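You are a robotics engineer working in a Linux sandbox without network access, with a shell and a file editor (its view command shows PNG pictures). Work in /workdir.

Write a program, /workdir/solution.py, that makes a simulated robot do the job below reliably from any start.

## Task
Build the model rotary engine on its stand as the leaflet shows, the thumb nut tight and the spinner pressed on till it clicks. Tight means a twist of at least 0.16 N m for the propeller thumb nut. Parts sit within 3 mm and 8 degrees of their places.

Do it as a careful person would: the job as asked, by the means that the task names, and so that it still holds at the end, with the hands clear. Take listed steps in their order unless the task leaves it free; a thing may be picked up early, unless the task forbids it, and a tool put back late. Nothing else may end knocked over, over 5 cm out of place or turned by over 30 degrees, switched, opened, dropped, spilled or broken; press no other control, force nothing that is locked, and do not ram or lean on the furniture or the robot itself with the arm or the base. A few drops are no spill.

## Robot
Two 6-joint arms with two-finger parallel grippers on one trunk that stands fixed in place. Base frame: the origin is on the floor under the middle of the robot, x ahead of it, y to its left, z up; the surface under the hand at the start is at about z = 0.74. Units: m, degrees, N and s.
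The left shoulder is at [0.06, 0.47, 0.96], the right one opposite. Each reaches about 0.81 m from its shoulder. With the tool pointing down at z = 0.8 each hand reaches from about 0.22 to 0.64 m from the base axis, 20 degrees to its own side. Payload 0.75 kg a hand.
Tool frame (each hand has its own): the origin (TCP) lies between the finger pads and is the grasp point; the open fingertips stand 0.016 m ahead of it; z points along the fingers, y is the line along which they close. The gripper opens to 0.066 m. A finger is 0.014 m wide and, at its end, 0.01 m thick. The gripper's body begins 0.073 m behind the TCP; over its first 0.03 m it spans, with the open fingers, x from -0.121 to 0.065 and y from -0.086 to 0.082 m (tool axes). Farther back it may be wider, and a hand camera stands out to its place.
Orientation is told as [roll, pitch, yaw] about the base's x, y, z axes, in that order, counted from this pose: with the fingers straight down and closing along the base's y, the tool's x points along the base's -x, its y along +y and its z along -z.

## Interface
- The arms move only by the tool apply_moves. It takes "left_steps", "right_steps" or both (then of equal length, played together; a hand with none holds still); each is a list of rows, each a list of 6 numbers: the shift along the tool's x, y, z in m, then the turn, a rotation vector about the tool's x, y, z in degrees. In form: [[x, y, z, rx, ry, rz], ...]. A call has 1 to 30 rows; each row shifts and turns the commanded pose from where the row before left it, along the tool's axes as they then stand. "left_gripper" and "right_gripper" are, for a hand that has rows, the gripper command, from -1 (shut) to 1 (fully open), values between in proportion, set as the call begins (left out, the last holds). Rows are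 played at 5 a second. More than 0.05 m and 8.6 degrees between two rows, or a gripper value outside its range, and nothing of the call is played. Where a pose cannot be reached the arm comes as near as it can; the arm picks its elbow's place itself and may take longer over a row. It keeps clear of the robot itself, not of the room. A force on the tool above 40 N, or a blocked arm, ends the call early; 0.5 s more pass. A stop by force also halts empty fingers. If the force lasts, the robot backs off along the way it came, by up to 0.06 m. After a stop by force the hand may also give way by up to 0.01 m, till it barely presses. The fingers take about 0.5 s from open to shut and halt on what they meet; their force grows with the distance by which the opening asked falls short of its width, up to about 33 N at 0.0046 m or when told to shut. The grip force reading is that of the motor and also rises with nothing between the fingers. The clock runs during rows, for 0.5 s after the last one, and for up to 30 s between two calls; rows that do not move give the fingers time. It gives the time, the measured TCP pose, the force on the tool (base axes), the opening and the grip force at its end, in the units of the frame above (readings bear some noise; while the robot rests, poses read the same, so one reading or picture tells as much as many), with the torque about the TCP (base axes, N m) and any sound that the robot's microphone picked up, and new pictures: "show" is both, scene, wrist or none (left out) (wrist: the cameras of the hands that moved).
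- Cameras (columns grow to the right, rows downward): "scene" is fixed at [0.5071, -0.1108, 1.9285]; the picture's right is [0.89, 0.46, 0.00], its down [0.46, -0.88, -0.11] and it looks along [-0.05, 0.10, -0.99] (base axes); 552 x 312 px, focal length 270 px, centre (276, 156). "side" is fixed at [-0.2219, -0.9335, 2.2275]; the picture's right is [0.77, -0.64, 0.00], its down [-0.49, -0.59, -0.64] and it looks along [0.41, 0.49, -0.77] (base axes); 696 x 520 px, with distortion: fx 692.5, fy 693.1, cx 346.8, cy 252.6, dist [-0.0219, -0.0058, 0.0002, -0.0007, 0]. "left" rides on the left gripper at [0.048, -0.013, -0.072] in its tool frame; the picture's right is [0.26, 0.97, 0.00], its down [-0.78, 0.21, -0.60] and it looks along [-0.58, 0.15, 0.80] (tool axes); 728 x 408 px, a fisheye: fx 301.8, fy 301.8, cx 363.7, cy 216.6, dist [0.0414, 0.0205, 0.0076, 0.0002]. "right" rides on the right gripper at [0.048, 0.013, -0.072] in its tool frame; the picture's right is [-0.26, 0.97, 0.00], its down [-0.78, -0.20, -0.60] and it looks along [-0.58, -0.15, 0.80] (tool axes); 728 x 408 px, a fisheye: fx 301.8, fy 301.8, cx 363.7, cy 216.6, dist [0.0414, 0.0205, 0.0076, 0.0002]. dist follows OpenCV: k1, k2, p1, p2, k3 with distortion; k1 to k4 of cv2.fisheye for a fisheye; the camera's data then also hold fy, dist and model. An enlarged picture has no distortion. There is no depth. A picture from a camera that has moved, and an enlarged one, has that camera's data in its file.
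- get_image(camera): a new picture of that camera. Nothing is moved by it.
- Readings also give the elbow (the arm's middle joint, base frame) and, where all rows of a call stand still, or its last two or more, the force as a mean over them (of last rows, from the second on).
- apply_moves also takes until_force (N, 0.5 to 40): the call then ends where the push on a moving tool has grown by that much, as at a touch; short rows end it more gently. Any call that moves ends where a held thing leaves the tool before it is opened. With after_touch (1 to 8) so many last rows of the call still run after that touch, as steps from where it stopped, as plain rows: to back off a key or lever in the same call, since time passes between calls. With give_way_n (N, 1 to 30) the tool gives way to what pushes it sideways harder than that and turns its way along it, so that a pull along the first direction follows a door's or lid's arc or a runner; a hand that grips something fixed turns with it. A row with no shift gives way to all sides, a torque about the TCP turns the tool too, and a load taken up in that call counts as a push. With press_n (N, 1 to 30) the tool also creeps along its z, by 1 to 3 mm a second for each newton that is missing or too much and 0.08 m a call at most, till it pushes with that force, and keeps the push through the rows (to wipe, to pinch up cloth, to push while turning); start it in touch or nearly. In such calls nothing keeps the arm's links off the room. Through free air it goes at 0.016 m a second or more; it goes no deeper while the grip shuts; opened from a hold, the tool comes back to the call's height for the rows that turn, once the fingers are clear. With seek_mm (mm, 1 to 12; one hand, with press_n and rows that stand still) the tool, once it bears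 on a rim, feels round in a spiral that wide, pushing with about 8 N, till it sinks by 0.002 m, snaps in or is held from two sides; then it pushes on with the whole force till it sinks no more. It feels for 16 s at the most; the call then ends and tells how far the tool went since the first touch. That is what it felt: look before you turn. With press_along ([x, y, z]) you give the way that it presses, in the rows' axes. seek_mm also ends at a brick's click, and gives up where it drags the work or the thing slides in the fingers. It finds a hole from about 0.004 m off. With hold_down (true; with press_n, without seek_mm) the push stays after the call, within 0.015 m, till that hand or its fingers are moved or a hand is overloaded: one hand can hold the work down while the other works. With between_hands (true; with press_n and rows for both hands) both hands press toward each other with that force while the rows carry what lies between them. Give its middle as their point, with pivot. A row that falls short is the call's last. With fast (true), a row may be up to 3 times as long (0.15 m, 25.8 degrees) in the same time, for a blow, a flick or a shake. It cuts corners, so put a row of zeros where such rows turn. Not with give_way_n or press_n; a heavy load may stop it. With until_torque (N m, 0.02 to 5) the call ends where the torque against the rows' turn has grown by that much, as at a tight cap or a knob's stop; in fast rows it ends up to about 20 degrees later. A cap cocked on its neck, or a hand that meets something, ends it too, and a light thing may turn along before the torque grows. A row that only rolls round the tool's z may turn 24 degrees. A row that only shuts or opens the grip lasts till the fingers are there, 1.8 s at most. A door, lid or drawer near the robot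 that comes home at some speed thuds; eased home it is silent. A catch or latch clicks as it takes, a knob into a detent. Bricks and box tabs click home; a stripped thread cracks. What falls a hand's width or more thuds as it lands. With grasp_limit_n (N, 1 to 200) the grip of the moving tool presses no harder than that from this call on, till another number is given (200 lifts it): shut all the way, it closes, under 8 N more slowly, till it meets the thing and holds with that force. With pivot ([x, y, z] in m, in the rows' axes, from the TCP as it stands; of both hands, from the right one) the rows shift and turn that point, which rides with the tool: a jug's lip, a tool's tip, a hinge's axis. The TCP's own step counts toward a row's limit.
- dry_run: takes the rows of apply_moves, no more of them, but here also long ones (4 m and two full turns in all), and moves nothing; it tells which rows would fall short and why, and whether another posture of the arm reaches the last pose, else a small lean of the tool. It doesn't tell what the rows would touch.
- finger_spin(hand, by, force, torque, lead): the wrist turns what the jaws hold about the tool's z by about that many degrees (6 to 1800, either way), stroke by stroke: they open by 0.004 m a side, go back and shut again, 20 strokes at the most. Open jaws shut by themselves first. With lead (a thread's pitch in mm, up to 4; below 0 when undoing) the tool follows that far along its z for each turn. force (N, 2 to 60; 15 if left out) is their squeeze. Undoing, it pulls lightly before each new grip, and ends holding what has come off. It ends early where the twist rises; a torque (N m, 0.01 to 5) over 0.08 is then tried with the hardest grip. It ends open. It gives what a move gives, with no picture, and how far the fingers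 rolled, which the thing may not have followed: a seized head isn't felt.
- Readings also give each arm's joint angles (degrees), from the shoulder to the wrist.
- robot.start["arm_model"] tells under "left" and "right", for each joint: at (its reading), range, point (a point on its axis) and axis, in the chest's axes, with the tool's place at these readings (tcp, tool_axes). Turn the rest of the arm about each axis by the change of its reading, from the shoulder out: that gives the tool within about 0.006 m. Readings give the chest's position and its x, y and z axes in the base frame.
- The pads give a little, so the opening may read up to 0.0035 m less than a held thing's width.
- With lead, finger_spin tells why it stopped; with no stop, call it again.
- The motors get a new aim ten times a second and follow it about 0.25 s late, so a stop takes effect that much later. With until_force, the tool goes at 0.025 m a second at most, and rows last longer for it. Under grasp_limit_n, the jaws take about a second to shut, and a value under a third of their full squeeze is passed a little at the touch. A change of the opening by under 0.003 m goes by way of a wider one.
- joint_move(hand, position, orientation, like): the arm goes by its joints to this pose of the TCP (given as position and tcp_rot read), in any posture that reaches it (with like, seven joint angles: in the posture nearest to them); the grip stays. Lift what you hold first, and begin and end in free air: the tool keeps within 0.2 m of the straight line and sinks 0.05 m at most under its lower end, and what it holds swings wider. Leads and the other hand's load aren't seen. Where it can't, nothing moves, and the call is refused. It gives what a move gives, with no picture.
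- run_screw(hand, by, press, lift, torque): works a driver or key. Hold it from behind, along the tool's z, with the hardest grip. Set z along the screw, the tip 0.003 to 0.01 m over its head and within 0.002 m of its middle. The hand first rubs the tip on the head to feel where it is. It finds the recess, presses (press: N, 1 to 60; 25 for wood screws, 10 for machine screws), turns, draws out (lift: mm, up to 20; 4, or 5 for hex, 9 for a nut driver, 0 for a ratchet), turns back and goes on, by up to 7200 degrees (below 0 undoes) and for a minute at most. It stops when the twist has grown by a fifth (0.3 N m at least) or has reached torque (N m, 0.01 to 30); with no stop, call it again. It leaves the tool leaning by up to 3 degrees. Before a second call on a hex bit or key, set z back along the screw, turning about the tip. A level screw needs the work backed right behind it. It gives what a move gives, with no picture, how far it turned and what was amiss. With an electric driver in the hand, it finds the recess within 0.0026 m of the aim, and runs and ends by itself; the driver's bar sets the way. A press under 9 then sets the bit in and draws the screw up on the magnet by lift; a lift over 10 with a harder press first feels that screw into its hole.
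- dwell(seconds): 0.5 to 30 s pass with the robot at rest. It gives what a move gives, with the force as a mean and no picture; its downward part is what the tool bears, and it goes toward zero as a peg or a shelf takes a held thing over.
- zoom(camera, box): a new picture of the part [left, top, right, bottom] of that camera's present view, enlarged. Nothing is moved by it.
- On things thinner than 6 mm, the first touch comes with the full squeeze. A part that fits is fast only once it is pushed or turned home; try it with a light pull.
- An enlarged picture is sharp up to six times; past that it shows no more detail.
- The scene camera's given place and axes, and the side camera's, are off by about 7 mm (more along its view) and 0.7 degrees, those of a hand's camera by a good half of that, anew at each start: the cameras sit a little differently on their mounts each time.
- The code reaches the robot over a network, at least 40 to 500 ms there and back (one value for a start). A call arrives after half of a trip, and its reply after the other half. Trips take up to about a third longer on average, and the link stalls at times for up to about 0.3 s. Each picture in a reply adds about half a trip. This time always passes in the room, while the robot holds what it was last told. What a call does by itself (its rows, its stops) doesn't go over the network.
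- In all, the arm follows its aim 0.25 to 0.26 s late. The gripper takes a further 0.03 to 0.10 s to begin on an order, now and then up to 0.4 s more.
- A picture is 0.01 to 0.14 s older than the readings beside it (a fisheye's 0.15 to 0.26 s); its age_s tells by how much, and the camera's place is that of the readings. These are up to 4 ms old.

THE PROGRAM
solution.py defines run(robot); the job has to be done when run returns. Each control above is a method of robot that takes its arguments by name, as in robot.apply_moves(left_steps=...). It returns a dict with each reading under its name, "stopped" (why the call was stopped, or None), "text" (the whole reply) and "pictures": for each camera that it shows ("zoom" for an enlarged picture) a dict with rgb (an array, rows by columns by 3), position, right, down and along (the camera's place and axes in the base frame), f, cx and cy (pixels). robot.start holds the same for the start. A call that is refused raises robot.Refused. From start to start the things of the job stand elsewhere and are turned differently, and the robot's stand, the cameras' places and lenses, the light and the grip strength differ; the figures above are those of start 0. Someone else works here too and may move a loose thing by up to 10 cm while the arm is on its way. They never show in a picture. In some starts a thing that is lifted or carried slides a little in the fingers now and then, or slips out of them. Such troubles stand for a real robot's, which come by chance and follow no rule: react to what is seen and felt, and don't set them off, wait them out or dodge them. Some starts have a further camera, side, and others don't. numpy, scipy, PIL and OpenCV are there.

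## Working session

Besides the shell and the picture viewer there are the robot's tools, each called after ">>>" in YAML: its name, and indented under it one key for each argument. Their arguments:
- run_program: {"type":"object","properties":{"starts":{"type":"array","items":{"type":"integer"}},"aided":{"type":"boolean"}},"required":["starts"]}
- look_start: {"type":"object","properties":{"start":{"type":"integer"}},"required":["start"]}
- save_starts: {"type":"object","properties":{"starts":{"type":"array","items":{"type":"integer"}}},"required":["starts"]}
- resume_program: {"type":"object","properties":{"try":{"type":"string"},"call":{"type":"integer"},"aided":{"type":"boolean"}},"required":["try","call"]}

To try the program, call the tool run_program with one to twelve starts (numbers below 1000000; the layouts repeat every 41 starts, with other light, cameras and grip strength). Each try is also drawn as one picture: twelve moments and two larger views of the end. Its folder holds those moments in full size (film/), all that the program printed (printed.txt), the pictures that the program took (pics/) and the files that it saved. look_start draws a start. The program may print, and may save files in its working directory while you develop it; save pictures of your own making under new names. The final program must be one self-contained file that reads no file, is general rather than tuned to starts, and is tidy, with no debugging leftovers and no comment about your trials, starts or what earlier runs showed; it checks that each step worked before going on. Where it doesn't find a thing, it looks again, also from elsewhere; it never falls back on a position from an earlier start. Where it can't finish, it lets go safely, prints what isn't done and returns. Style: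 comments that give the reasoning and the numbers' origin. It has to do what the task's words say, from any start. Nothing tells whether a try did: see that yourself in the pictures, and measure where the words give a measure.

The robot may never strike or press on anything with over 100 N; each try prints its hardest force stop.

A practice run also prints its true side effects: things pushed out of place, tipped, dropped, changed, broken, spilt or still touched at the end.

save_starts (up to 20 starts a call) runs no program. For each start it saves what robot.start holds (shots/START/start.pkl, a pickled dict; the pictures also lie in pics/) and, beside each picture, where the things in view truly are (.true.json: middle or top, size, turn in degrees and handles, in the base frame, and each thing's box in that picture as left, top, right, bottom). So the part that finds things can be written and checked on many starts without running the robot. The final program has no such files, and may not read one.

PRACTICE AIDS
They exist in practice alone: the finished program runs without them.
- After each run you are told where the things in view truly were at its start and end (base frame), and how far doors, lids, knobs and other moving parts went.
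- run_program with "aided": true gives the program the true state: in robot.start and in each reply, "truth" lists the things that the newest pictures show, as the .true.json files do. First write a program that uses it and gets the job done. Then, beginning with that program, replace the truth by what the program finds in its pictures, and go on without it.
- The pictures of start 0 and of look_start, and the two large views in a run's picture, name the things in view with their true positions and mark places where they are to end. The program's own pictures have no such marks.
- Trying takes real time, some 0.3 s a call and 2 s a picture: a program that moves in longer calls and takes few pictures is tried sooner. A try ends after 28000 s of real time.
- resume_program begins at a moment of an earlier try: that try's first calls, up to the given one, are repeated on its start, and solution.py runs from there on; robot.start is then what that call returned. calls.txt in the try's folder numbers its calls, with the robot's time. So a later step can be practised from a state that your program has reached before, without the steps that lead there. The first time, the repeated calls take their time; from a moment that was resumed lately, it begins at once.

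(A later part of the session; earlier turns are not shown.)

```bash
cd /workdir; sed -n 1,330p src/j_hands.py
```

```text
from i_plan import *

# ---------------------------------------------------------------- looking round, and handling one thing


def extent(thing, margin, whole=False):
    """Points round the part of a thing that matters in a close picture."""
    if whole or thing.kind is CYLINDER:
        points = thing.cloud()[::7]
    else:
        points = apply(thing.pose, thing.kind.radius * radial(np.arange(16) * np.pi / 8) + np.arange(16)[:, None] % 2 * Z * thing.kind.height)
    return (points[:, None] + margin * np.r_[np.eye(3), -np.eye(3)]).reshape(-1, 3)


def spine(arm, q):
    """Points along an arm from its tool to its elbow."""
    here, _, joints = arm.true_chain(q)
    return np.r_[np.linspace(here[:3, 3], joints[4], 4), np.linspace(joints[4], joints[2], 4)]


class Hands:
    """Both arms at the bench. One thing is held at a time; grip is its pose in the holder's tool frame."""

    def __init__(self, robot):
        self.robot, self.sounds = robot, []
        self.arms = [Arm(robot, side, pose(Z * MAT_HEIGHT), self.sounds) for side in ('right', 'left')]
        self.bench = self.holder = self.held = self.grip = None
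        self.guide = None       # the pose in which the held thing sits on a shaft or in a slot, while it does

    def other(self, arm):
        return self.arms[arm is self.arms[0]]

    @property
    def stand(self):
        return self.bench.all(STAND)[0]

    @staticmethod
    def parking(arm):
        return hand_down([0.3, np.sign(arm.shoulder[1]) * 0.47, 0.25])

    # ---- the first look round

    def survey(self):
        """Looks over the mat with each hand's camera in turn. The same pictures teach each arm its errors."""
        for arm in self.arms:
            arm.jump(arm.solve(self.parking(arm)))
        middle = None
        for _ in range(3):
            if middle is None:
                cameras = [name for name in ('scene', 'side') if name in self.robot.start['pictures']]
                middle = find_mat([self.robot.get_image(camera=name)['pictures'][name] for name in cameras])
        if middle is None:
            raise Trouble('the mat is not to be seen')
        views, stands = [], []
        for arm in self.arms:
            way, own = np.sign(arm.shoulder[1]), []
            # Swinging the hand between pictures tells the camera's seat from the joints' offsets.
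            for x, y, swing in ((-1, 2, 40), (-1, 1, -70), (-1, 0, 0), (1, 0, 30), (1, 1, -40), (1, 2, 70)):
                arm.follow(arm.line(arm.looking(middle + [0.1 * x, 0.19 * y * way, 0], 0.36, -way * swing * DEG)), learn=True, still=3)
                own.append(wide_view(arm))
                arm.sight(own[-1])
            arm.follow(arm.line(self.parking(arm)))
            if len(arm.sightings) < 4:
                raise Trouble('the %s camera does not show the grid' % arm.side)
            arm.calibrate()
            for view in own:
                arm.place(view)
            stands += Bench(middle).search(own, [STAND])
            views += own
        if len(stands) < 2:
            raise Trouble('the stand is not to be seen')
        # Each arm knows its place only up to whole squares; the stand ties the two together.
        self.arms[1].shift_frame(np.round((stands[0].middle - stands[1].middle) / GRID) * GRID * [1, 1, 0])
        for view in views:
            self.arms[view.side == 'left'].place(view)
            view.__dict__.pop('fingers', None)
        self.bench = Bench(middle, self.arms)
        self.bench.measure(views)
        self.bench.search(views)
        if not self.bench.all(STAND):
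            raise Trouble('the stand is not to be seen')
        self.stand.placed = True
        for view in views: show('survey', view)  #dev
        for t in self.bench.things: log(t.kind.name, t.pose[:3, 3] / MM, 'yaw %.0f tilt %.0f merit %.2f' % (heading(t.pose) / DEG, t.tilt / DEG, t.merit), level=1)  #dev

    def survey_twice(self):
        """A look round that fails is begun anew, once, with the arms' errors forgotten."""
        try:
            self.survey()
        except Trouble:
            for arm in self.arms:
                arm.errors, arm.sightings, arm.calibrated = 0 * arm.errors, [], False
            self.survey()

    # ---- moving about

    def go(self, arm, T, opening=None):
        """Takes a hand to a pose in free air, after sending the other one aside if it is in the way."""
        goal, other = arm.solve(T, 0), self.other(arm)
        if goal is None:
            raise Trouble('a place is out of the %s arm\'s reach' % arm.side)
        swept = np.concatenate([spine(arm, q) for q in np.linspace(arm.q, goal, 8)])
        if (norm(swept[:, None] - spine(other, other.q)).min() < 0.19 and other is not self.holder
                and norm(gap(other.tool(), self.parking(other))[:3]) > 0.05):
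            self.travel(other, other.solve(self.parking(other)))
        self.travel(arm, goal, opening)

    def travel(self, arm, goal, opening=None):
        loaded = arm is self.holder
        space = Space(self.bench, arm, [self.held], self.other(arm))
        path = space.route(goal, max(arm.opening, opening or 0), apply(self.grip, self.held.kind.cloud[::3]) if loaded else None)
        arm.follow(path, learn=True, opening=opening, still=2)
        self.check(arm)
        if np.abs(arm.q - goal).max() > 3 * DEG:        # a joint's limit on the way has reset the commanded pose
            log('  astray', (arm.q - goal) / DEG)  #dev
            arm.jump(goal)
            self.check(arm)

    def slipped(self):
        return self.holder.opening < width_of(self.held.kind) - 12 * MM

    def check(self, arm):
        if arm is self.holder and self.slipped():
            raise Trouble('the %s slipped out of the fingers' % self.held.kind.name)
        if arm.stopped:
            raise Trouble('the %s arm was stopped: %s' % (arm.side, arm.stopped))

    def shift(self, arm, by, **options):
        """A straight move nearby."""
        T = shifted(arm.tool(), by)
        arm.follow(arm.line(T, 10 * MM) or [arm.toward(T, arm.q)], **options)
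        self.check(arm)

    def take_bearings(self, arm):
        """Sights the mat's grid from the present posture, since an arm's errors change with its posture."""
        grid = self.bench.middle + np.stack(np.meshgrid(*[np.arange(-size, size, 0.02) for size in MAT_SIZE / 2], 0), -1).reshape(-1, 3)
        local = apply(inv(arm.tool()), grid)
        seen = apply(inv(arm.camera()), grid)
        pixels, size = to_pixels(arm.lens, seen), np.array(arm.lens['rgb'].shape[1::-1])
        clear = (np.all((pixels > 0) & (pixels < size), 1) & (unit(seen)[:, 2] > 0.5)
                 & ~fingers_shape(arm.opening).hides(local, arm.camera_seat()[:3, 3]))
        if clear.sum() > 30:
            middle = np.clip(np.average(pixels[clear], 0, norm(seen[clear]) ** -3), 140, size - 140)
            view, before = arm.zoom([*(middle - 140), *(middle + 140)]), arm.tool()
            ok = arm.sight(view)
            log('  bearings', arm.side, ok, gap(before, arm.tool()) / U, gap(arm.camera(), arm.sightings[-1][1]) / U, level=1); show('bearings', view)  #dev

    def face(self, arm, point, distance, lean=0.0, aside=0.0):
        """Turns a camera onto a point, from farther off where the hand would come too near to something."""
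        space = Space(self.bench, arm, [self.held])
        for more in (0, 0.04, 0.08, 0.13):
            T = arm.looking(point, distance + more, 0, lean, aside)
            if T is not None and space.hand(T, FULL_OPENING) > 20 * MM:
                if norm(gap(arm.tool(), T)) > 0.03:
                    self.go(arm, T, FULL_OPENING)
                return True
        return False

    def watch(self, worker, points, poses, load=None):
        """Sets the other hand's camera where it sees some points past the working hand, at the first of its poses.

        It keeps clear of that hand in all of them. Each camera tells least along its own line of sight,
        so the two best look square to each other. load is the held thing's shape, if that may hide the points.
        """
        arm, middle = self.other(worker), points.mean(0)
        screen = self.bench.model(self.stand).add(fingers_shape(worker.opening), poses[0]).add(BODIES[worker.side], poses[0])
        if load:
            screen.add(load, poses[0] @ self.grip)
        own = unit(((poses[0] @ worker.seat)[:3, 3] - middle)[:2])
        space = Space(self.bench, arm, [self.held], more=[apply(T, HAND_CLOUDS[worker.side]) for T in [worker.tool(), *poses]])
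        spines = np.concatenate([spine(worker, worker.rough(T)) for T in poses])
        options = [arm.looking(middle, distance, 0, lean * DEG, aside * DEG) for distance in (0.22, 0.28, 0.36, 0.46)
                   for lean in (35, 50, 60, 70) for aside in (-40, -20, 0, 20, 40)]
        options = [T for T in options if T is not None]
        sight = unit(apply(inv(arm.tool()), middle) - arm.seat[:3, 3])
        options += [arm.tool()] * int(sight @ unit([0, 0, 0.085] - arm.seat[:3, 3]) > np.cos(12 * DEG))

        def cost(T):
            eye = (T @ arm.seat)[:3, 3]
            return (5 * screen.hides(points, eye, 0.0).mean() + 3 * (unit((eye - middle)[:2]) @ own) ** 2 + 5 * norm(eye - middle)
                    + 2 * unit(eye - middle)[2] ** 2 + 0.2 * min(arm.strain(T), 5) + 0.5 * (norm(gap(arm.tool(), T)) > 0.01))

        for T in sorted(options, key=cost):
            if space.hand(T, FULL_OPENING) > 25 * MM and norm(spine(arm, arm.rough(T))[:, None] - spines).min() > 0.16:
                eye = (T @ arm.seat)[:3, 3]; log('  watch', unit(eye - middle), '%.2f' % norm(eye - middle), 'own', own, 'hidden %.2f' % screen.hides(points, eye, 0.0).mean(), level=1)  #dev
                if norm(gap(arm.tool(), T)) > 0.01:
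                    self.travel(arm, arm.solve(T, 0), FULL_OPENING)
                return

    # ---- one thing

    def nearest(self, point):
        return min(self.arms, key=lambda arm: norm((point - arm.shoulder)[:2]))

    def inspect(self, thing):
        """Measures a loose thing from two sides. Returns it, or None if it is no longer there."""
        kind, views, arm, model, before = thing.kind, [], self.nearest(thing.middle), self.bench.model(), thing
        distance = 0.3 if kind is PROPELLER else 0.2

        @functools.cache
        def hidden(aside):      # by the model
            T = arm.looking(thing.middle, distance, 0, 8 * DEG, aside * DEG)
            return 1 if T is None else model.hides(thing.cloud()[::9], (T @ arm.seat)[:3, 3], 3 * MM).mean()

        for aside in min(((-18, 18), (-30, 0), (0, 30), (-45, -18), (18, 45)), key=lambda pair: round(5 * sum(map(hidden, pair)))):
            if self.face(arm, thing.middle, distance, 8 * DEG, aside * DEG):
                self.take_bearings(arm)
                views.append(arm.zoom_on(extent(thing, 25 * MM, kind is PROPELLER)))
        for view in views:
            arm.place(view)
        views = [view.without(model, np.eye(4)) for view in views]
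        self.bench.things.remove(thing)
        found = self.bench.search(views, [kind]) if views else []
        for view in views: show('inspect', view, *found)  #dev
        if not found:
            return None
        thing = min(found, key=lambda new: norm(new.middle - thing.middle))
        if kind is CYLINDER:
            exact = fit_cylinder(views, [thing.pose] + [before.pose] * int(norm(before.middle - thing.middle) < 15 * MM), True)
            thing.pose, thing.spread = exact.pose, exact.spread
        self.bench.search(views, [PEDESTAL, PEG])
        log(' inspect', kind.name, thing.pose[:3, 3] / MM, 'z', thing.pose[:3, 2], 'merit %.2f' % thing.merit)  #dev
        return thing

    def scan(self, kind, points, distance):
        """Looks at places on the bench from above till one more of a kind turns up."""
        views = []
        for point in points:
            arm = self.nearest(point)
            if self.face(arm, point, distance):
                view = wide_view(arm)
                arm.sight(view)
                views.append(view.without(self.bench.model(), np.eye(4)))
                show('scan', views[-1])  #dev
                found = self.bench.search(views[-3:], [kind])
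                if found:
                    return found[0]
        return None

    def look_for(self, kind, thing=None):
        """Finds a loose thing afresh: where it was last seen, then round that place, then all over the mat."""
        x, y = np.meshgrid([-0.1, 0.1], [-0.36, -0.18, 0, 0.18, 0.36])
        everywhere = self.bench.middle + np.c_[x.ravel(), y.ravel(), 0 * x.ravel()]
        last = self.bench.middle if thing is None else thing.middle * [1, 1, 0]
        near = last + 0.09 * np.r_[[0 * Z], radial(np.arange(4) * 90 * DEG)] * (thing is not None)
        for points, distance in (((), 0), (near, 0.36), (sorted(everywhere, key=lambda p: norm(p - last)), 0.28)):
            thing = thing or self.scan(kind, points, distance)
            thing = thing and self.inspect(thing)
            if thing:
                return thing
        raise Trouble('the %s is nowhere to be seen' % kind.name)

    def grasp(self, arm, thing, grasp):
        kind, way, back = thing.kind, way_out(thing.pose @ grasp), backing(thing.kind, thing.pose, grasp)
        self.go(arm, shifted(thing.pose @ grasp, back + 35 * MM * way), opening_for(kind, grasp))
        self.take_bearings(arm)
        # A last look, with the camera of the hand that grasps: the errors of that arm then cancel.
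        view, before = arm.zoom_on(extent(thing, 8 * MM)), thing.pose
        thing.spread = spread_of([1.5 * MM, 1.5 * MM, 0.5 * MM], np.array([0.5, 0.5, 1]) * DEG)
        share = thing.measure(view, 3 * MM)
        log(' before', gap(before, thing.pose) / U, 'share %.2f' % share, level=1)  #dev
        show('before', view, thing)  #dev
        if share < 0.25:
            raise Trouble('the %s has been moved' % kind.name)
        T = thing.pose @ grasp
        arm.settle(shifted(T, back + (kind.height + 12 * MM) * way), 0.8 * MM, 6 * MM)
        left = arm.sink(shifted(T, back), way=way)
        self.check(arm)
        if left > (5 if kind is CYLINDER else 3) * MM:
            raise Trouble('the fingers do not get down beside the %s' % kind.name)
        if kind in CHORDS:
            for share in (0.6, 1):
                arm.creep(gap(arm.tool(), T)[:3] * [share, share, 0], learn=False)
        if kind is COVER:       # so flat that a fingertip's leading corner meets it only with the other one on the mat
            arm.sink(shifted(T, -2 * MM * Z), 2.5 * MM)
        log(' at grasp', gap(T, arm.tool()) / U, level=1)  #dev
        arm.send([], opening=0, still=4)
        log(' shut', '%.1f' % (arm.opening / MM), arm.squeeze, gap(T, arm.tool()) / U, level=1)  #dev
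        self.holder, self.held, self.grip, thing.placed = arm, thing, inv(arm.tool()) @ thing.pose, False
        self.check(arm)

    def pick(self, arm, thing, grasp):
        self.grasp(arm, thing, grasp)
        self.shift(arm, 35 * MM * Z, still=2)
        # The fingers have centred the thing between them.
        self.grip = shifted(self.grip, -Y * apply(self.grip @ grasp, TIP)[1])
        self.find_grip([arm.zoom_on(extent(self.carried(), 12 * MM))], True)

    def carried(self):
        """The held thing, at the pose that the readings and the grip give."""
        self.held.pose = self.holder.tool() @ self.grip
        return self.held

    def tool_for(self, T):
        """The tool's pose that brings the held thing to a pose."""
        return T @ inv(self.grip)

    def occluders(self, view, without=None):
        """What may hide something from a view: the model so far, and the other arm's hand."""
        shapes = [(part.kind.sketch, part.pose) for part in self.bench.things if part.placed and part is not without]
        arm = self.arms[view.side == 'right']
        return shapes + [(fingers_shape(arm.opening), arm.tool()), (BODIES[arm.side], arm.tool())]

    def find_grip(self, views, new=False):
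        """Measures where the thing lies between the fingers. Says whether the pictures showed it well.

        It may have slid along the pads or tipped between them, so a poor fit leads to a wider search.
        """
        tool, kind, expected = self.holder.tool(), self.held.kind, self.carried().pose
        others = [self.occluders(view) for view in views]

        def fitted(T, reaches):
            trial = Thing(kind, T, None)
            for reach in reaches:
                trial.spread = spread_of([reach, 0.8 * MM, reach], np.array([3, 4, 2]) * DEG, tool[:3, :3])
                trial.share = np.mean([trial.measure(view, reach, hiding, kind.shape if reach < 1.1 * MM else None)
                                       for view, hiding in zip(views, others)])
            return trial

        fits = [fitted(expected, (1.5 * MM, 1 * MM)), fitted(expected, (3 * MM, 1 * MM))]
        pad = apply(tool, TIP - 4 * MM * Z)
        if kind is CYLINDER and new:        # it rolls and swings till the pads lie on two of its flats
            seeds = [expected @ spun(X * angle * DEG) for angle in range(-30, 31, 5)]
            seeds.sort(key=lambda T: -self.held.seen(views, T, 1 * MM, CYLINDER_ENDS))
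            fits += [fitted(T, (2 * MM, 1 * MM)) for T in seeds[:2]]
            skew = wrap(np.arctan2(*tool[1::-1, 1]) - heading(expected), 180 * DEG)
            swing = skew - np.sign(skew) * 90 * DEG
            if 10 * DEG < abs(swing) < 55 * DEG:
                seeds = [pose(pad, turn(Z * swing * share)) @ pose(-pad) @ expected @ pose(X * along * MM)
                         for share in np.arange(0.3, 1.1, 0.05) for along in (-4, -2, 0, 2, 4)]
```

```bash
cd /workdir; sed -n 331,560p src/j_hands.py
```

```text
                seeds.sort(key=lambda T: -self.held.seen(views, T, 1.5 * MM))
                fits += [fitted(T, (3 * MM, 1 * MM)) for T in seeds[:4]]
        if max(fit.share for fit in fits) < 0.6:
            seeds = [pose(pad + tool[:3, :3] @ [x * MM, 0, z * MM], turn(tool[:3, 1] * angle * DEG)) @ pose(-pad) @ expected
                     for x in range(-9, 10, 3) for z in range(-6, 10, 3) for angle in range(-14, 15, 7)]
            seeds.sort(key=lambda T: -self.held.seen(views[-1:], T, 1.5 * MM))
            fits += [fitted(T, (3 * MM, 1 * MM)) for T in seeds[:4]]
        best = max(fits, key=lambda fit: fit.share)
        if best.share > 0.3:
            self.grip = inv(tool) @ best.pose
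        log(' grip', gap(expected, best.pose) / U, np.array([fit.share for fit in fits]), 'opening %.1f' % (self.holder.opening / MM), 'lean %.0f' % (lean_of(inv(self.grip)) / DEG) if kind is CYLINDER else '', apply(inv(self.grip), TIP) / MM, level=1 - new)  #dev
        if new: show('grip', views[0], self.carried())  #dev
        return best.share > 0.3

    def relate(self, reference, focus, anchor):
        """Measures the held thing against a part of the model, with both hands' cameras. Says whether both showed.

        Each picture shows both, so the arms' errors cancel. The other hand's picture is first set right by the held thing.
        """
        points = np.r_[extent(self.carried(), 10 * MM), focus]
        side, own = self.other(self.holder).zoom_on(points), self.holder.zoom_on(points)
        seen = self.find_grip([own])
        if self.align(side, self.carried(), self.held.middle):
            self.find_grip([own, side])
        views = [view.without(self.held.kind.sketch, self.carried().pose) for view in (own, side)]
        found = self.find_model(reference, views, focus.mean(0), anchor)
        for view in (side, own): show('relate', view, self.carried(), reference)  #dev
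        return found and seen

    def align(self, view, thing, about, more=()):
        """Shifts a view till a thing in it lies at its known pose, and says whether that worked."""
        fit, hiding = Thing(thing.kind, thing.pose, None), self.occluders(view, thing) + list(more)
        fit.slide_to_fit([view], [hiding], np.array(square_to(unit(about - view.pose[:3, 3]))), 5 * MM)
        for reach in (1.2 * MM, 0.8 * MM):
            fit.spread = spread_of(2 * MM, (0.01 if thing.placed else 0.5) * DEG)
            share = fit.measure(view, reach, hiding, thing.kind.shape, about)
        log('  align', view.side, (fit.middle - thing.middle) / MM, 'share %.2f' % share, level=1)  #dev
        if share > 0.35:
            view.pose = shifted(view.pose, thing.middle - fit.middle)
        view.doubt = spread_of(2 * MM * (share <= 0.35), 0)
        return share > 0.35

    def find_model(self, reference, views, about, anchor, reach=3 * MM):
        """Follows the model by one of its parts, for the stand is heavy but loose. Says whether that part showed.

        The search begins at the same anchor each time, so that one wrong fit can't lead on to a worse one.
        """
        others, fit = [self.occluders(view, reference) for view in views], Thing(reference.kind, anchor, None)
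        fit.slide_to_fit(views, others, np.array([X, Y]), reach, 0.1)
        for step in (0.8 * MM, 0.6 * MM):
            fit.spread = spread_of(0.4 * MM, np.array([0.01, 0.01, 1]) * DEG)
            shares = [fit.measure(view, step, hiding, about=about) for view, hiding in zip(views, others)]
        step = gap(reference.pose, fit.pose)
        log('  model', gap(anchor, fit.pose)[[0, 1, 2, 5]] / U[[0, 1, 2, 5]], np.array(shares), level=1)  #dev
        if max(shares, default=0) < 0.4:
            return False
        for part in self.bench.things:
            if part.placed:
                part.pose = shifted(part.pose, step[:3] * [1, 1, 0])
        reference.pose = reference.pose @ spun(Z * step[5])
        if self.held:       # the model's height is known, so a difference there is the arm's
            self.grip = inv(self.holder.tool()) @ shifted(self.carried().pose, -Z * step[2])
        return True

    def look_round(self, points):
        """Two pictures of some points of the model, slantwise and from different sides."""
        views, arm = [], self.nearest(self.stand.middle)
        for aside in (-25 * DEG, 25 * DEG):
            if self.face(arm, points.mean(0), 0.27, 40 * DEG, aside):
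                self.take_bearings(arm)
                views.append(arm.zoom_on(points))
        return views

    def find_stand(self):
        """Measures the stand anew with empty hands, and searches the mat for it if it has been moved far."""
        for far in (False, True):
            stand = self.stand
            if far:
                arm, views = self.nearest(stand.middle), []
                for aside in (-15 * DEG, 15 * DEG):
                    if self.face(arm, stand.middle, 0.45, 0, aside):
                        views.append(wide_view(arm))
                for moved in Bench(self.bench.middle).search(views, [STAND]):
                    turned = wrap(heading(moved.pose) - heading(stand.pose), 120 * DEG)
                    change = pose(moved.pose[:3, 3] * [1, 1, 0]) @ spun(Z * turned) @ pose(-stand.pose[:3, 3] * [1, 1, 0])
                    for part in self.bench.things:
                        part.pose = change @ part.pose if part.placed else part.pose
            views = self.look_round(np.r_[extent(stand, 10 * MM), [stand.middle + Z * SHAFT_TOP * MM]])
            found = self.find_model(stand, views, stand.middle + 80 * MM * Z, stand.pose, 8 * MM)
            for view in views: show('stand', view, stand)  #dev
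            if found:
                return
        raise Trouble('the stand is not to be seen')

    def let_go(self, T):
        """Opens, takes the hand clear, and notes the thing as lying at a pose."""
        arm, thing = self.holder, self.held
        back = backing(thing.kind, self.carried().pose, inv(self.grip))
        placed = self.guide is not None and self.carried().pose[2, 3] < self.guide[2, 3] - 6 * MM      # too deep to fall off
        arm.follow([arm.q], opening=opening_for(thing.kind, inv(self.grip)), still=3)
        thing.pose, thing.placed = T, placed
        self.holder = self.held = self.guide = None
        if thing.kind in CHORDS:
            self.shift(arm, back + 1 * MM * Z, still=1)
        self.shift(arm, 30 * MM * way_out(arm.tool()))

    def recover(self):
        """After a mishap: lifts the hands clear, and lays what is still held on the mat."""
        for arm in self.arms:
            arm.send([])
            if arm is self.holder and self.slipped():
                self.carried().pose[2, 3] = 0
                self.holder = self.held = self.guide = None
            if arm is self.holder and self.guide is not None:
                clear = (SHAFT_TOP + 10) * MM if self.held.kind is not CYLINDER else CRANKCASE.seat + 45 * MM
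                path = arm.line(self.tool_for(shifted(self.guide, Z * (clear - self.guide[2, 3]))), 6 * MM)
                arm.follow(path or [arm.q], still=2)
                self.guide = None
            lowest = (self.carried().cloud() if arm is self.holder else apply(arm.tool(), TIP[None]))[:, 2].min()
            near = norm((arm.tool()[:2, 3] - self.stand.pose[:2, 3])) < 0.12
            rise = min((SHAFT_TOP + 10 if near else 40) * MM - lowest, 60 * MM)
            if rise > 0:
                way = Z if arm is self.holder else way_out(arm.tool())
                arm.follow([arm.toward(shifted(arm.tool(), by * way), arm.q) for by in np.linspace(0, rise, 7)[1:]], still=2)
            arm.jump(arm.aim.clip(arm.low, arm.high))
        if self.holder:
            self.find_grip([self.holder.zoom_on(extent(self.carried(), 15 * MM))], True)
            self.put_down()

    def askew(self, goal):
        """A goal on the mat for a thing that sits crooked in the fingers: an upright hand lets go as it touches."""
        kind = self.held.kind
        T = hand_down(0 * Z, heading(goal.seat) - heading(hand_down(0 * Z) @ self.grip)) @ self.grip
        by = (apply(goal.seat, kind.middle) - apply(T, kind.middle)) * [1, 1, 0] + Z * (0.5 * MM - apply(T, kind.cloud)[:, 2].min())
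        return Goal(shifted(T, by), goal.cost, goal.rise, goal.seat, True)

    def put_down(self, wanted=()):
        """Lays the held thing on a free spot, from which one of the moves wanted is easy."""
        arm, thing = self.holder, self.carried()
        goals = spots(self.bench, thing, wanted)
        move = (choose(self.bench, [arm], thing, goals, inv(self.grip), limit=80)
                or choose(self.bench, [arm], thing, [self.askew(goal) for goal in goals], inv(self.grip), limit=80))
        if move is None:
            raise Trouble('there is no free spot for the %s' % thing.kind.name)
        self.go(arm, self.tool_for(shifted(move.goal.pose, 28 * MM * Z)))
        self.take_bearings(arm)
        self.find_grip([arm.zoom_on(extent(self.carried(), 12 * MM))])
        arm.settle(self.tool_for(shifted(move.goal.pose, 14 * MM * Z)), 2 * MM, 4 * MM, 2 * DEG)
        arm.sink(self.tool_for(move.goal.pose), 5 * MM, 0.3 * MM)
        self.check(arm)
        log(' put down', gap(move.goal.seat, self.carried().pose) / U)  #dev
        self.let_go(move.goal.seat)

    def make_room(self, thing, depth=2):
        """Moves away a loose thing that keeps the hands from this one."""
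        bare = copy.copy(self.bench)
        bare.things = [other for other in self.bench.things if other is thing or other not in self.bench.loose()]
        move = choose(bare, self.arms, thing, spots(self.bench, thing)) if depth else None
        if move:
            T, opening = thing.pose @ move.grasp, opening_for(thing.kind, move.grasp)
            hand = apply(T, HAND_CLOUDS[move.arm.side])
            for other in self.bench.loose():
                bare.things = [other]
                if other is not thing and Space(bare, move.arm).approach(T, opening, backing(thing.kind, thing.pose, move.grasp)) < 0.5 * MM:
                    self.bench.reserved = hand[hand[:, 2] < 40 * MM]
                    return self.move_aside(other, depth - 1)
        raise Trouble('no hand can take the %s as it lies' % thing.kind.name)

    def move_aside(self, thing, depth=2):
        """Lays a thing on a free spot, after whatever is in the way of that."""
        for _ in range(5):
            thing = self.look_for(thing.kind, thing)
            upper = depth and self.bench.lying_on(thing)
            move = None if upper else choose(self.bench, self.arms, thing, spots(self.bench, thing))
            if move:
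                self.pick(move.arm, thing, move.grasp)
                return self.put_down()
            if upper:
                self.move_aside(upper, depth - 1)
            else:
                self.make_room(thing, depth)
        raise Trouble('the %s is in the way and stays hemmed in' % thing.kind.name)

    def clear_site(self):
        """Moves away what the model would overshadow. If that keeps failing, the building gets its chance without."""
        for _ in range(9 if self.bench.setbacks < 3 else 0):
            things = [thing for thing in self.bench.loose() if thing.kind not in (RING, INTAKE) and self.bench.overshadowed(thing.cloud())]
            if not things:
                break
            self.move_aside(max(things, key=lambda thing: norm(thing.middle - self.stand.middle)))

    def fetch(self, kind, thing, goals):
        """Takes a thing in a grasp that reaches one of the goals, and returns that goal.

        Where no grasp serves both ends well, the thing is first laid elsewhere, or otherwise, on the mat.
        """
        for _ in range(8):
            thing = self.look_for(kind, thing)
            upper = self.bench.lying_on(thing)
            if upper:
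                self.move_aside(upper)
                continue
            move, relay = choose(self.bench, self.arms, thing, goals), None
            wanted = functools.cache(lambda: [move for arm in self.arms
                                              if (move := choose(self.bench, [arm], thing, goals, picking=False))])
            if (move is None or move.cost > 6) and wanted():
                relay = choose(self.bench, self.arms, thing, spots(self.bench, thing, wanted()),
                               limit=move.cost - 3 if move else 60)
            if not (move or relay):
                self.make_room(thing)
                continue
            self.pick((relay or move).arm, thing, (relay or move).grasp)
            move = None if relay else choose(self.bench, [self.holder], thing, goals, inv(self.grip))
            if move:
                return move.goal
            self.bench.setbacks += not relay
            self.put_down(wanted())
        raise Trouble('no grasp brings the %s to its place' % kind.name)
```

```bash
cd /workdir; cat src/i_plan.py
```

```text
from h_bench import *

# ---------------------------------------------------------------- keeping clear, and choosing grasps

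HAND_CLOUDS = {side: Shape().add(body).add(fingers_shape(FULL_OPENING)).cloud(10 * MM) for side, body in BODIES.items()}
FINGER_CORNERS = np.concatenate([solid[3] for solid in FINGER.solids])
BODY_CORNERS = {side: np.concatenate([solid[3] for solid in body.solids]) for side, body in BODIES.items()}


class Space:
    """What an arm must keep clear of: the bench, the things on it, and maybe the other hand."""

    def __init__(self, bench, arm, without=(), other=None, more=()):
        self.bench, self.arm = bench, arm
        clouds = [thing.cloud() for thing in bench.things if thing not in without] + [bench.edge(), *more]
        self.points = np.concatenate(clouds + ([apply(other.tool(), HAND_CLOUDS[other.side])] if other else []))
        self.tree = cKDTree(self.points)

    def hand(self, T, opening):
        """The hand's clearance. Body and forearm are known less exactly than the fingers and get a margin."""
        local = apply(inv(T), self.points)
        local = local[np.all(np.abs(local - [-0.03, 0, -0.1]) < [0.125, 0.11, 0.15], 1)]
        folded = np.c_[local[:, 0], np.abs(local[:, 1]) - opening / 2, local[:, 2]]
        fingers, body = fingertips(T, opening), apply(T, BODY_CORNERS[self.arm.side])
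        wrist = apply(T, -0.2 * Z)
        forearm = wrist + np.outer([0, 0.05, 0.1], unit(self.arm.shoulder + 0.25 * Z - wrist))
        return min(FINGER.distances(folded).min(initial=0.03), self.bench.headroom(fingers).min(),
                   BODIES[self.arm.side].distances(local).min(initial=0.03) - 3 * MM,
                   self.bench.headroom(body).min() - 6 * MM, self.tree.query(forearm)[0].min() - 0.045)

    def approach(self, T, opening, back, rise=0.0):
        """The hand's least clearance on its way to a grasp and away from it, as far as that matters."""
        least = norm((apply(T, BODY_CORNERS[self.arm.side]) - self.arm.shoulder)[:, :2]).min() - 0.11      # to the arm's own foot
        for by in (0 * Z, *(back + np.outer([0, 12, 30], MM * way_out(T)))[not back.any():], *np.outer(np.arange(1, 4) / 3, rise * Z)[:3 * bool(rise)]):
            if least > -2 * MM:
                least = min(least, self.hand(shifted(T, by), opening))
        return least

    def load(self, points):
        return min(self.tree.query(points, distance_upper_bound=0.05)[0].min(), self.bench.headroom(points).min())

    def route(self, goal, opening, load=None, margin=22 * MM):
        """Joint angles that swing the hand to a goal, lifted just enough over whatever stands between.

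        load is the points of a held thing in the tool's frame.
        """
        arm = self.arm
        ends = arm.tool(), arm.tool(goal)
        count = int(max(2, norm(gap(*ends)[:3]) / (15 * MM), np.abs(goal - arm.q).max() / (4 * DEG)))
        shares = np.linspace(0, 1, count + 1)
        swing = [arm.q + (goal - arm.q) * share for share in shares]
        poses = [arm.tool(q) for q in swing]
        heights, way = np.array([T[2, 3] for T in ends]), norm(gap(*ends)[:2])
        for T, share in zip(poses, shares):
            T[2, 3] = heights @ [1 - share, share]
            if load is not None:        # a part is carried low, so that it doesn't fall far if it slips
                T[2, 3] = min(T[2, 3], max(heights.min(), *(heights - 1.2 * way * np.array([share, 1 - share]))))

        def clearance(q):
            T = arm.tool(q)
            points = apply(T, TIP[None] if load is None else load)
            # Loose things may have been moved, so the route also stays above any of them, known or not.
            return min(self.hand(T, opening), self.load(points), points[:, 2].min() - 22 * MM)

        def lifted(i, lift):
            # What this much lift doesn't clear is the leaflet, so from there on the hand also draws back.
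            return arm.toward(shifted(poses[i], min(lift, 0.22) * Z - max(lift - 0.22, 0) * X), swing[i])

        # Near its ends a route need be no clearer than they are.
        places = np.array([T[:3, 3] for T in poses])
        needed = np.min([np.full(count + 1, margin)] + [clearance(swing[i]) - 2 * MM + 0.7 * norm(places - places[i])
                                                        for i in (0, -1)], 0)
        lifts, checked = np.zeros(count + 1), np.full(count + 1, -1.0)
        apart = np.abs(np.arange(count + 1) - np.arange(count + 1)[:, None])
        while np.any(lifts > checked + MM):
            for i in np.nonzero(lifts > checked + MM)[0]:
                while clearance(lifted(i, lifts[i])) < needed[i]:
                    lifts[i] += 15 * MM
                    if lifts[i] > 0.35:
                        raise Trouble('there is no free way for the %s hand' % arm.side)
                checked[i] = lifts[i]
            lifts = (lifts - 15 * MM * apart).max(1)
        # The arm trails its aim and cuts corners, so it rises a step early.
        lifts = np.maximum(lifts, (lifts - 15 * MM * np.maximum(apart - 1, 0)).max(1))
        rise, fall = (np.arange(0, lift, 20 * MM)[1:] for lift in lifts[[0, -1]])
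        over = [lifted(i, lifts[i]) for i in range(count + 1)]
        return ([lifted(0, lift) for lift in rise] + over[:1] * (2 if len(rise) else 1) + over[1:-1][1::2 if load is None else 1]
                + over[-1:] * (2 if len(fall) else 1) + [lifted(count, lift) for lift in fall[::-1]] + [goal])


def gripping(tip, axes):
    """The tool's pose with the middle of its fingertips at a point."""
    return pose(tip - axes @ TIP, axes)


def way_out(T):
    """The direction in which open fingers leave a thing: as near to straight up as their plane allows."""
    return unit(Z - T[:3, 1] * T[2, 1])


# Crankcase and cover are no narrower than the opening, so they are taken this far off their middle.
CHORDS = {CRANKCASE: 8 * MM, COVER: 2 * MM}
CYLINDER_LENGTH = 53.5 * MM      # from the flange to the head; the spark plug gives no hold
WIDTHS = {CYLINDER: 20.6 * MM, CRANKCASE: 64 * MM, COVER: 64 * MM}


def backing(kind, T, grasp):
    """At a chord the fingers have no room to spare, so they come down farther out, by this shift, and slide in."""
    return T[:3, :3] @ unit(apply(grasp, TIP) * [1, 1, 0]) * (17 * MM - CHORDS[kind]) if kind in CHORDS else 0 * Z


def endwise(grasp):
    """Whether a grasp takes a cylinder by its two ends. Only so can it be rolled and set down flat."""
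    return np.abs(grasp[..., 0, 1]) > 0.8


def width_of(kind):
    return WIDTHS.get(kind, 2 * kind.radius)


def opening_for(kind, grasp=np.eye(4)):
    """How far the fingers open round a thing. A cylinder that lies askew to them takes more room."""
    if kind is CYLINDER:
        sine = min(abs(grasp[0, 1]), 0.9)
        return min((width_of(kind) + 18 * MM * sine) / np.sqrt(1 - sine ** 2) + 8 * MM, FULL_OPENING)
    return min(width_of(kind) + 11 * MM, FULL_OPENING)


@functools.cache
def grasps_of(kind):
    """All ways to hold a kind, as tool poses in its frame: before the fingers shut, and after. And their costs."""
    found = []
    if kind is CYLINDER:
        for along, depth, pitch, aside, flip in itertools.product((30, 40, 24), (5.5, 3), np.arange(-45, 46, 7.5),
                                                                  np.arange(-135, 136, 7.5), (0, np.pi)):
            R = turn(X * aside * DEG) @ turn(Y * pitch * DEG) @ HAND_DOWN @ turn(Z * flip)
            T, off = gripping((X * along + R[:, 2] * depth) * MM, R), wrap(aside, 45)
            if abs(off) < 20:       # the barrel has eight sides, and rolls till the pads lie on two of them
                found.append((T, spun(-X * off * DEG) @ T, (along != 30) + (depth < 5) + (pitch / 35) ** 2 + (off / 8) ** 2))
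        for aside, pitch, quarter in itertools.product(np.arange(-180, 180, 7.5) * DEG, (0, -5, 5), (90 * DEG, -90 * DEG)):
            R = turn(X * aside) @ turn(Y * pitch * DEG) @ HAND_DOWN @ turn(Z * quarter)
            T = gripping(X * CYLINDER_LENGTH / 2 + R[:, 2] * 6 * MM, R)
            found.append((T, T, 1 + abs(pitch) / 2))
        # At the limit of reach the hand has no choice of direction, and the closing fingers swing the cylinder round.
        for flat, skew, pitch, flip in itertools.product(np.arange(-135, 136, 45) * DEG, (-45, -30, -15, 15, 30, 45),
                                                         (-52, -45, -37, -30, 30, 37, 45, 52), (0, np.pi)):
            before, after = (turn(X * flat) @ turn(Z * angle * DEG) @ turn(Y * pitch * DEG) @ HAND_DOWN @ turn(Z * flip) for angle in (skew, 0))
            found.append((*(gripping((X * 28 + R[:, 2] * 5.5) * MM, R) for R in (before, after)), 8 + abs(skew) / 5 + (pitch / 35) ** 2))
    else:
        # The fingertips stay above spokes; beside the thin washer they go as low as its pedestal lets them.
        clear = {INTAKE: 7, PUSH_RODS: 4.5, WASHER: -1.8, NUT: 4.5}.get(kind, 1.5) * MM
        # Seen from a flat of the nine-sided parts, the flanks at the chord are within 10 degrees of parallel.
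        yaws = NINTHS + np.pi if kind in CHORDS else np.arange(0, 360, 10) * DEG
        yaws = yaws[np.abs(np.cos(yaws)) > 0.85] if kind is PROPELLER else yaws      # well clear of the blades
        below = -np.arange(6, 36, 3)[:, None] * MM * Z
        for yaw, pitch, flip, higher in itertools.product(yaws, np.arange(0, 51, 5) * DEG, (0, np.pi), (0, 2.7 * MM)):
            R = turn(Z * yaw) @ turn(-Y * pitch) @ HAND_DOWN @ turn(Z * flip)
            ahead = -CHORDS[kind] - TIP_WIDTH / 2 * np.cos(pitch) if kind in CHORDS else 6 * MM * np.sin(pitch)
            T = gripping(ahead * radial(yaw) + Z * (clear + higher + TIP_WIDTH / 2 * np.sin(pitch)), R)
            # The hand's own camera should see the shaft past a pipe or a blade.
            hidden = kind.sketch.hides(below, apply(T, EYE), 3 * MM).mean() if kind in (INTAKE, PROPELLER) else 0
            found.append((T, T, (pitch / (45 * DEG)) ** 2 + 0.5 * (flip > 0) + 2 * (higher > 0) + hidden))
    return tuple(map(np.array, zip(*found)))


class Goal:
    """Where a thing may be let go, what that choice costs, and from how high it comes down to there.

    seat is where it then comes to rest. A goal on the bench has the arm and grasp that are to take it on, if any.
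    """

    def __init__(self, T, cost=0.0, rise=30 * MM, seat=None, on_bench=False, then=None):
        self.pose, self.cost, self.rise, self.seat = T, cost, rise, T if seat is None else seat
        self.on_bench, self.then = on_bench, then


Move = collections.namedtuple('Move', 'cost arm grasp goal')


def crossing(arm, poses):
    """A cost for a hand that leans toward the other arm, whose camera is to watch from there."""
    toward_other = unit((arm.shoulder * [1, -1, 1] - poses[..., :3, 3])[..., :2])
    return (np.maximum(-np.sum(poses[..., :2, 2] * toward_other, -1) - 0.1, 0) / 0.2) ** 2


def slant(poses):
    """A cost for a hand that leans over the bench, and most for fingers that close on a slant: the lower one has no room."""
    sine, upright = np.abs(poses[..., 2, 1]), -poses[..., 2, 2]
    return np.where((sine < 0.45) & (upright > 0.4), (sine / 0.25) ** 2 + 2 * (1 - upright), np.inf)


def fingertips(T, opening):
    tips = FINGER_CORNERS + Y * opening / 2
    return apply(T, np.r_[tips, tips * [1, -1, 1]])


def choose(bench, arms, thing, goals, held=None, picking=True, limit=30.0):
    """The cheapest move of a thing to a goal with both ends in reach and clear; None if there is none.

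    held is the grasp already made, if any; picking False leaves aside how the thing lies now.
    """
    kind = thing.kind
    open_grasps, grasps, costs = grasps_of(kind) if held is None else (held[None], held[None], np.zeros(1))
    if kind is CYLINDER and not picking and held is None:
        costs = costs + 2 * np.abs(lean_of(grasps)) / (45 * DEG)        # it would have to be rolled on the mat first
    if kind is CYLINDER and goals and not goals[0].on_bench:
        costs = np.where(np.abs(open_grasps[:, 0, 1]) > 0.2, np.inf, costs)     # only a square grasp serves for a slot
    picking, options = picking and held is None, []
    costs = costs + bench.whim * np.random.default_rng(bench.setbacks).random(len(costs))
    for a, arm in enumerate(arms):
        first = costs + (arm.strain(thing.pose @ open_grasps) + slant(thing.pose @ open_grasps) if picking else 0)
        usable = np.nonzero(first < limit)[0]
        for m, goal in enumerate(goals):
            places = goal.pose @ grasps[usable]
            total = first[usable] + goal.cost + (slant(places) if goal.on_bench else crossing(arm, places))
            keep = total < limit
            places, total = places[keep], total[keep] + arm.strain(places[keep])
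            places[:, 2, 3] += goal.rise
            total += arm.strain(places)
            options.append(np.c_[total, np.tile([a, m], (len(total), 1)), usable[keep]][total < limit])
    options = np.concatenate(options + [np.zeros((0, 4))])
    # Of the thing itself, only spokes and blades are in the hand's way.
    outer = thing.cloud()[(norm(kind.cloud[:, :2]) > kind.radius + 5 * MM) & (kind is not CYLINDER)]
    spaces, known = {arm: Space(bench, arm, [thing], more=[outer] * picking) for arm in bench.arms}, {}

    def room(arm, place, grasp, rise=0):
        T = place @ grasp
        key = arm, rise, tuple(np.round(T[:3].ravel(), 3))
        if key not in known:
            known[key] = spaces[arm].approach(T, opening_for(kind, grasp), backing(kind, place, grasp), rise)
        return known[key]

    best = None
    for cost, *index in options[np.argsort(options[:, 0])]:
        if best and cost >= best.cost or len(known) > 3000:
            break
        arm, goal, number = arms[int(index[0])], copy.copy(goals[int(index[1])]), int(index[2])
        if (picking and room(arm, thing.pose, open_grasps[number]) < 0.5 * MM
                or goal.then and room(goal.then.arm, goal.seat, goal.then.grasp) < 0.5 * MM):
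            continue
        if goal.on_bench:       # fingertips that reach below the thing must let it go a little above the mat
            fall = max(0.6 * MM - fingertips(goal.pose @ grasps[number], opening_for(kind, grasps[number]))[:, 2].min(), 0)
            goal.pose, cost = shifted(goal.pose, Z * fall), cost + fall / (2 * MM)
        left = room(arm, goal.pose, grasps[number], goal.rise)
        if left > (0.3 * MM if held is None else -1.5 * MM):
            # The grasp will turn out a little otherwise than planned, so a close fit at the model costs more.
            cost += 0 if goal.on_bench else 1.5 * max(2.5 - left / MM, 0)
            if best is None or cost < best.cost:
                best = Move(cost, arm, open_grasps[number], goal)
    if best: log('  choose', kind.name, best.arm.side, 'cost %.1f' % best.cost, ('end ' * int(endwise(best.grasp)) + 'lean %.0f' % (lean_of(best.grasp) / DEG)) * (kind is CYLINDER), 'z', best.grasp[:3, 2], 'tip', np.round(apply(best.grasp, TIP) / MM), 'at', np.round(best.goal.pose[:3, 3] / MM), 'roll %.0f' % (roll_of(best.goal.pose) / DEG), len(known), level=1 + (not picking and held is None or limit == 8))  #dev
    return best


def roll_of(T):
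    """How far a lying cylinder is rolled from having its post up."""
    return np.arctan2(T[..., 2, 1], T[..., 2, 2])


def spots(bench, thing, wanted=(), count=200):
    """Goals on free parts of the mat, the cheaper the nearer they bring a thing to one of the moves wanted."""
    kind = thing.kind
    others = cKDTree(np.concatenate([other.cloud() for other in bench.things if other is not thing] + [bench.reserved])[:, :2])
    x, y = np.meshgrid(*[np.arange(0.025 - size, size - 0.02, 0.02) for size in MAT_SIZE / 2])
    places = bench.middle + np.c_[x.ravel(), y.ravel(), 0 * x.ravel()]
    # Spokes and blades may overhang the mat, but not the hub.
    hub = 28 * MM if kind is CYLINDER else kind.radius
    places = places[(others.query(places[:, :2])[0] > min(kind.radius, 20 * MM) + 15 * MM) & bench.on_mat(places, hub + 4 * MM)]
    outline = kind.cloud[np.unique(np.floor(kind.cloud[:, :2] / (6 * MM)), axis=0, return_index=True)[1]] - kind.middle
    poses, costs = [], []
    # A cylinder rests on any flat of its eight-sided barrel.
    for roll in np.arange(-90, 91, 45) * DEG if kind is CYLINDER else [0]:
        for yaw in np.arange(0, 360, 30 if kind.fold < 2 else 15) * DEG:
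            R = turn(Z * yaw) @ turn(X * roll)
            points = places[:, None] + outline @ R.T + Z * (kind.height if kind is CYLINDER else kind.height / 2)
            room = others.query(points[..., :2], distance_upper_bound=0.04)[0].min(1).clip(0, 0.04)
            free = (room > 8 * MM) & (bench.headroom(points + 10 * MM * (X + Z)).min(1) > 0) & ~bench.overshadowed(points, 8 * MM)
            for place, gap_left in zip(places[free], room[free]):
                poses.append(pose(place - R @ kind.middle + Z * (kind.height if kind is CYLINDER else kind.height / 2), R))
                costs.append(2 * (1 - gap_left / 0.04) ** 2 + 2 * norm(place - thing.middle))
    if not poses:
        return []
    poses, costs = np.array(poses), np.array(costs)
    direct = np.array([move.arm.strain(poses @ move.grasp) + slant(poses @ move.grasp) for move in wanted] or [0 * costs])
    onward = direct + np.array([[move.cost] for move in wanted] or 0)
    if wanted:
        # Where one step is not enough, the other hand's side needs another, and so does each 45 degrees of roll.
        onward = np.minimum(onward, [move.cost + 10 + 8 * (kind is CYLINDER) * np.abs(roll_of(poses) + lean_of(move.grasp)) / (45 * DEG)
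                                     + 10 * np.maximum(norm((poses[:, :3, 3] - move.arm.shoulder)[:, :2]) - 0.5, 0) for move in wanted])
    costs = costs + onward.min(0)
    # Each roll and each stretch of the mat keeps its share, since the cheapest may be out of the first arm's reach.
    groups = np.round(roll_of(poses) / (45 * DEG)) * 100 + np.floor((poses[:, 1, 3] - bench.middle[1]) / 0.11)
    rank = np.zeros(len(poses))
    for group in np.unique(groups):
        members = np.nonzero(groups == group)[0]
        rank[members[np.argsort(costs[members])]] = np.arange(len(members))
    goals = []
    for i in np.argsort(costs + 1.5 * rank)[:count]:
        next_move = np.argmin(onward[:, i])
        then = wanted[next_move] if wanted and direct[next_move, i] < 10 else None
        goals.append(Goal(poses[i], costs[i], 25 * MM, on_bench=True, then=then))
    return goals


def lean_of(grasp):
    """How far a grasp is rolled about a cylinder's axis."""
    return np.arctan2(grasp[..., 1, 2], -grasp[..., 2, 2])


def seats_on_shaft(bench, kind):
    """The places of a disc. Where the hand would meet the shaft, it may slide the last bit by itself."""
    goals = []
    for yaw in NINTHS[::3] if kind.fold == 3 else np.arange(0, 360, 10) * DEG:
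        seat = bench.all(STAND)[0].pose @ pose(Z * kind.seat, turn(Z * yaw))
        # The propeller's blades should not hang over what is still to be fetched.
        places = np.abs([apply(inv(seat), thing.middle)[:2] for thing in bench.loose() if thing.kind is not PROPELLER] or [[1, 1]])
        shade = 60 * np.maximum(0.11 - norm(np.maximum(places - [0.13, 0], 0)).min(), 0) * (kind is PROPELLER)
        for slide in np.array([0, 4, 8, 16, 28]) * MM:
            if slide < 5 * MM or kind.seat + slide < (ROD_TOP - 15) * MM:
                goals.append(Goal(shifted(seat, Z * slide), shade + slide / (5 * MM), (SHAFT_TOP + 12) * MM - kind.seat - slide, seat))
    return goals


def slot_pose(crankcase, slot):
    """A cylinder's place: its flange in the middle of the slot's play, and on the slot's floor."""
    return crankcase @ spun(Z * NINTHS[slot]) @ pose(np.array([25.05, 0, 12]) * MM)


def slot_goal(crankcase, slot):
    return Goal(slot_pose(crankcase.pose, slot), 0, 24 * MM)


def slot_order(bench, arms, crankcase):
    """The order in which to fill the slots: a hand that must lean sideways needs the slot on that side still empty."""
    model, spare = [thing for thing in bench.things if thing.placed], Thing(CYLINDER, pose(Z), None)

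    @functools.cache
    def cost(slot, before, after):
        if not (before and after) and cost(slot, True, True) < 1.5:
            return cost(slot, True, True)
        trial = copy.copy(bench)
        trial.things = model + [Thing(CYLINDER, slot_pose(crankcase.pose, (slot + step) % 9), None)
                                for step, filled in ((-1, before), (1, after), (-2, before), (2, after)) if filled]
        move = choose(trial, arms, spare, [slot_goal(crankcase, slot)], picking=False)
        return move.cost if move else 100

    # later[i] says that slot i comes after slot i - 1; round the circle they can't all agree.
    later = min((later for later in itertools.product((False, True), repeat=9) if 0 < sum(later) < 9),
                key=lambda later: sum(cost(i, later[i], not later[(i + 1) % 9]) for i in range(9)))
    order = []
    while len(order) < 9:
        ready = [i for i in range(9) if i not in order and (not later[i] or (i - 1) % 9 in order)
                 and (later[(i + 1) % 9] or (i + 1) % 9 in order)]
        order.append(max(ready, key=lambda i: cost(i, True, True)))
    log('slots', [(i, round(heading(slot_pose(crankcase.pose, i)) / DEG), round(cost(i, later[i], not later[(i + 1) % 9]), 1)) for i in order])  #dev
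    return order
```

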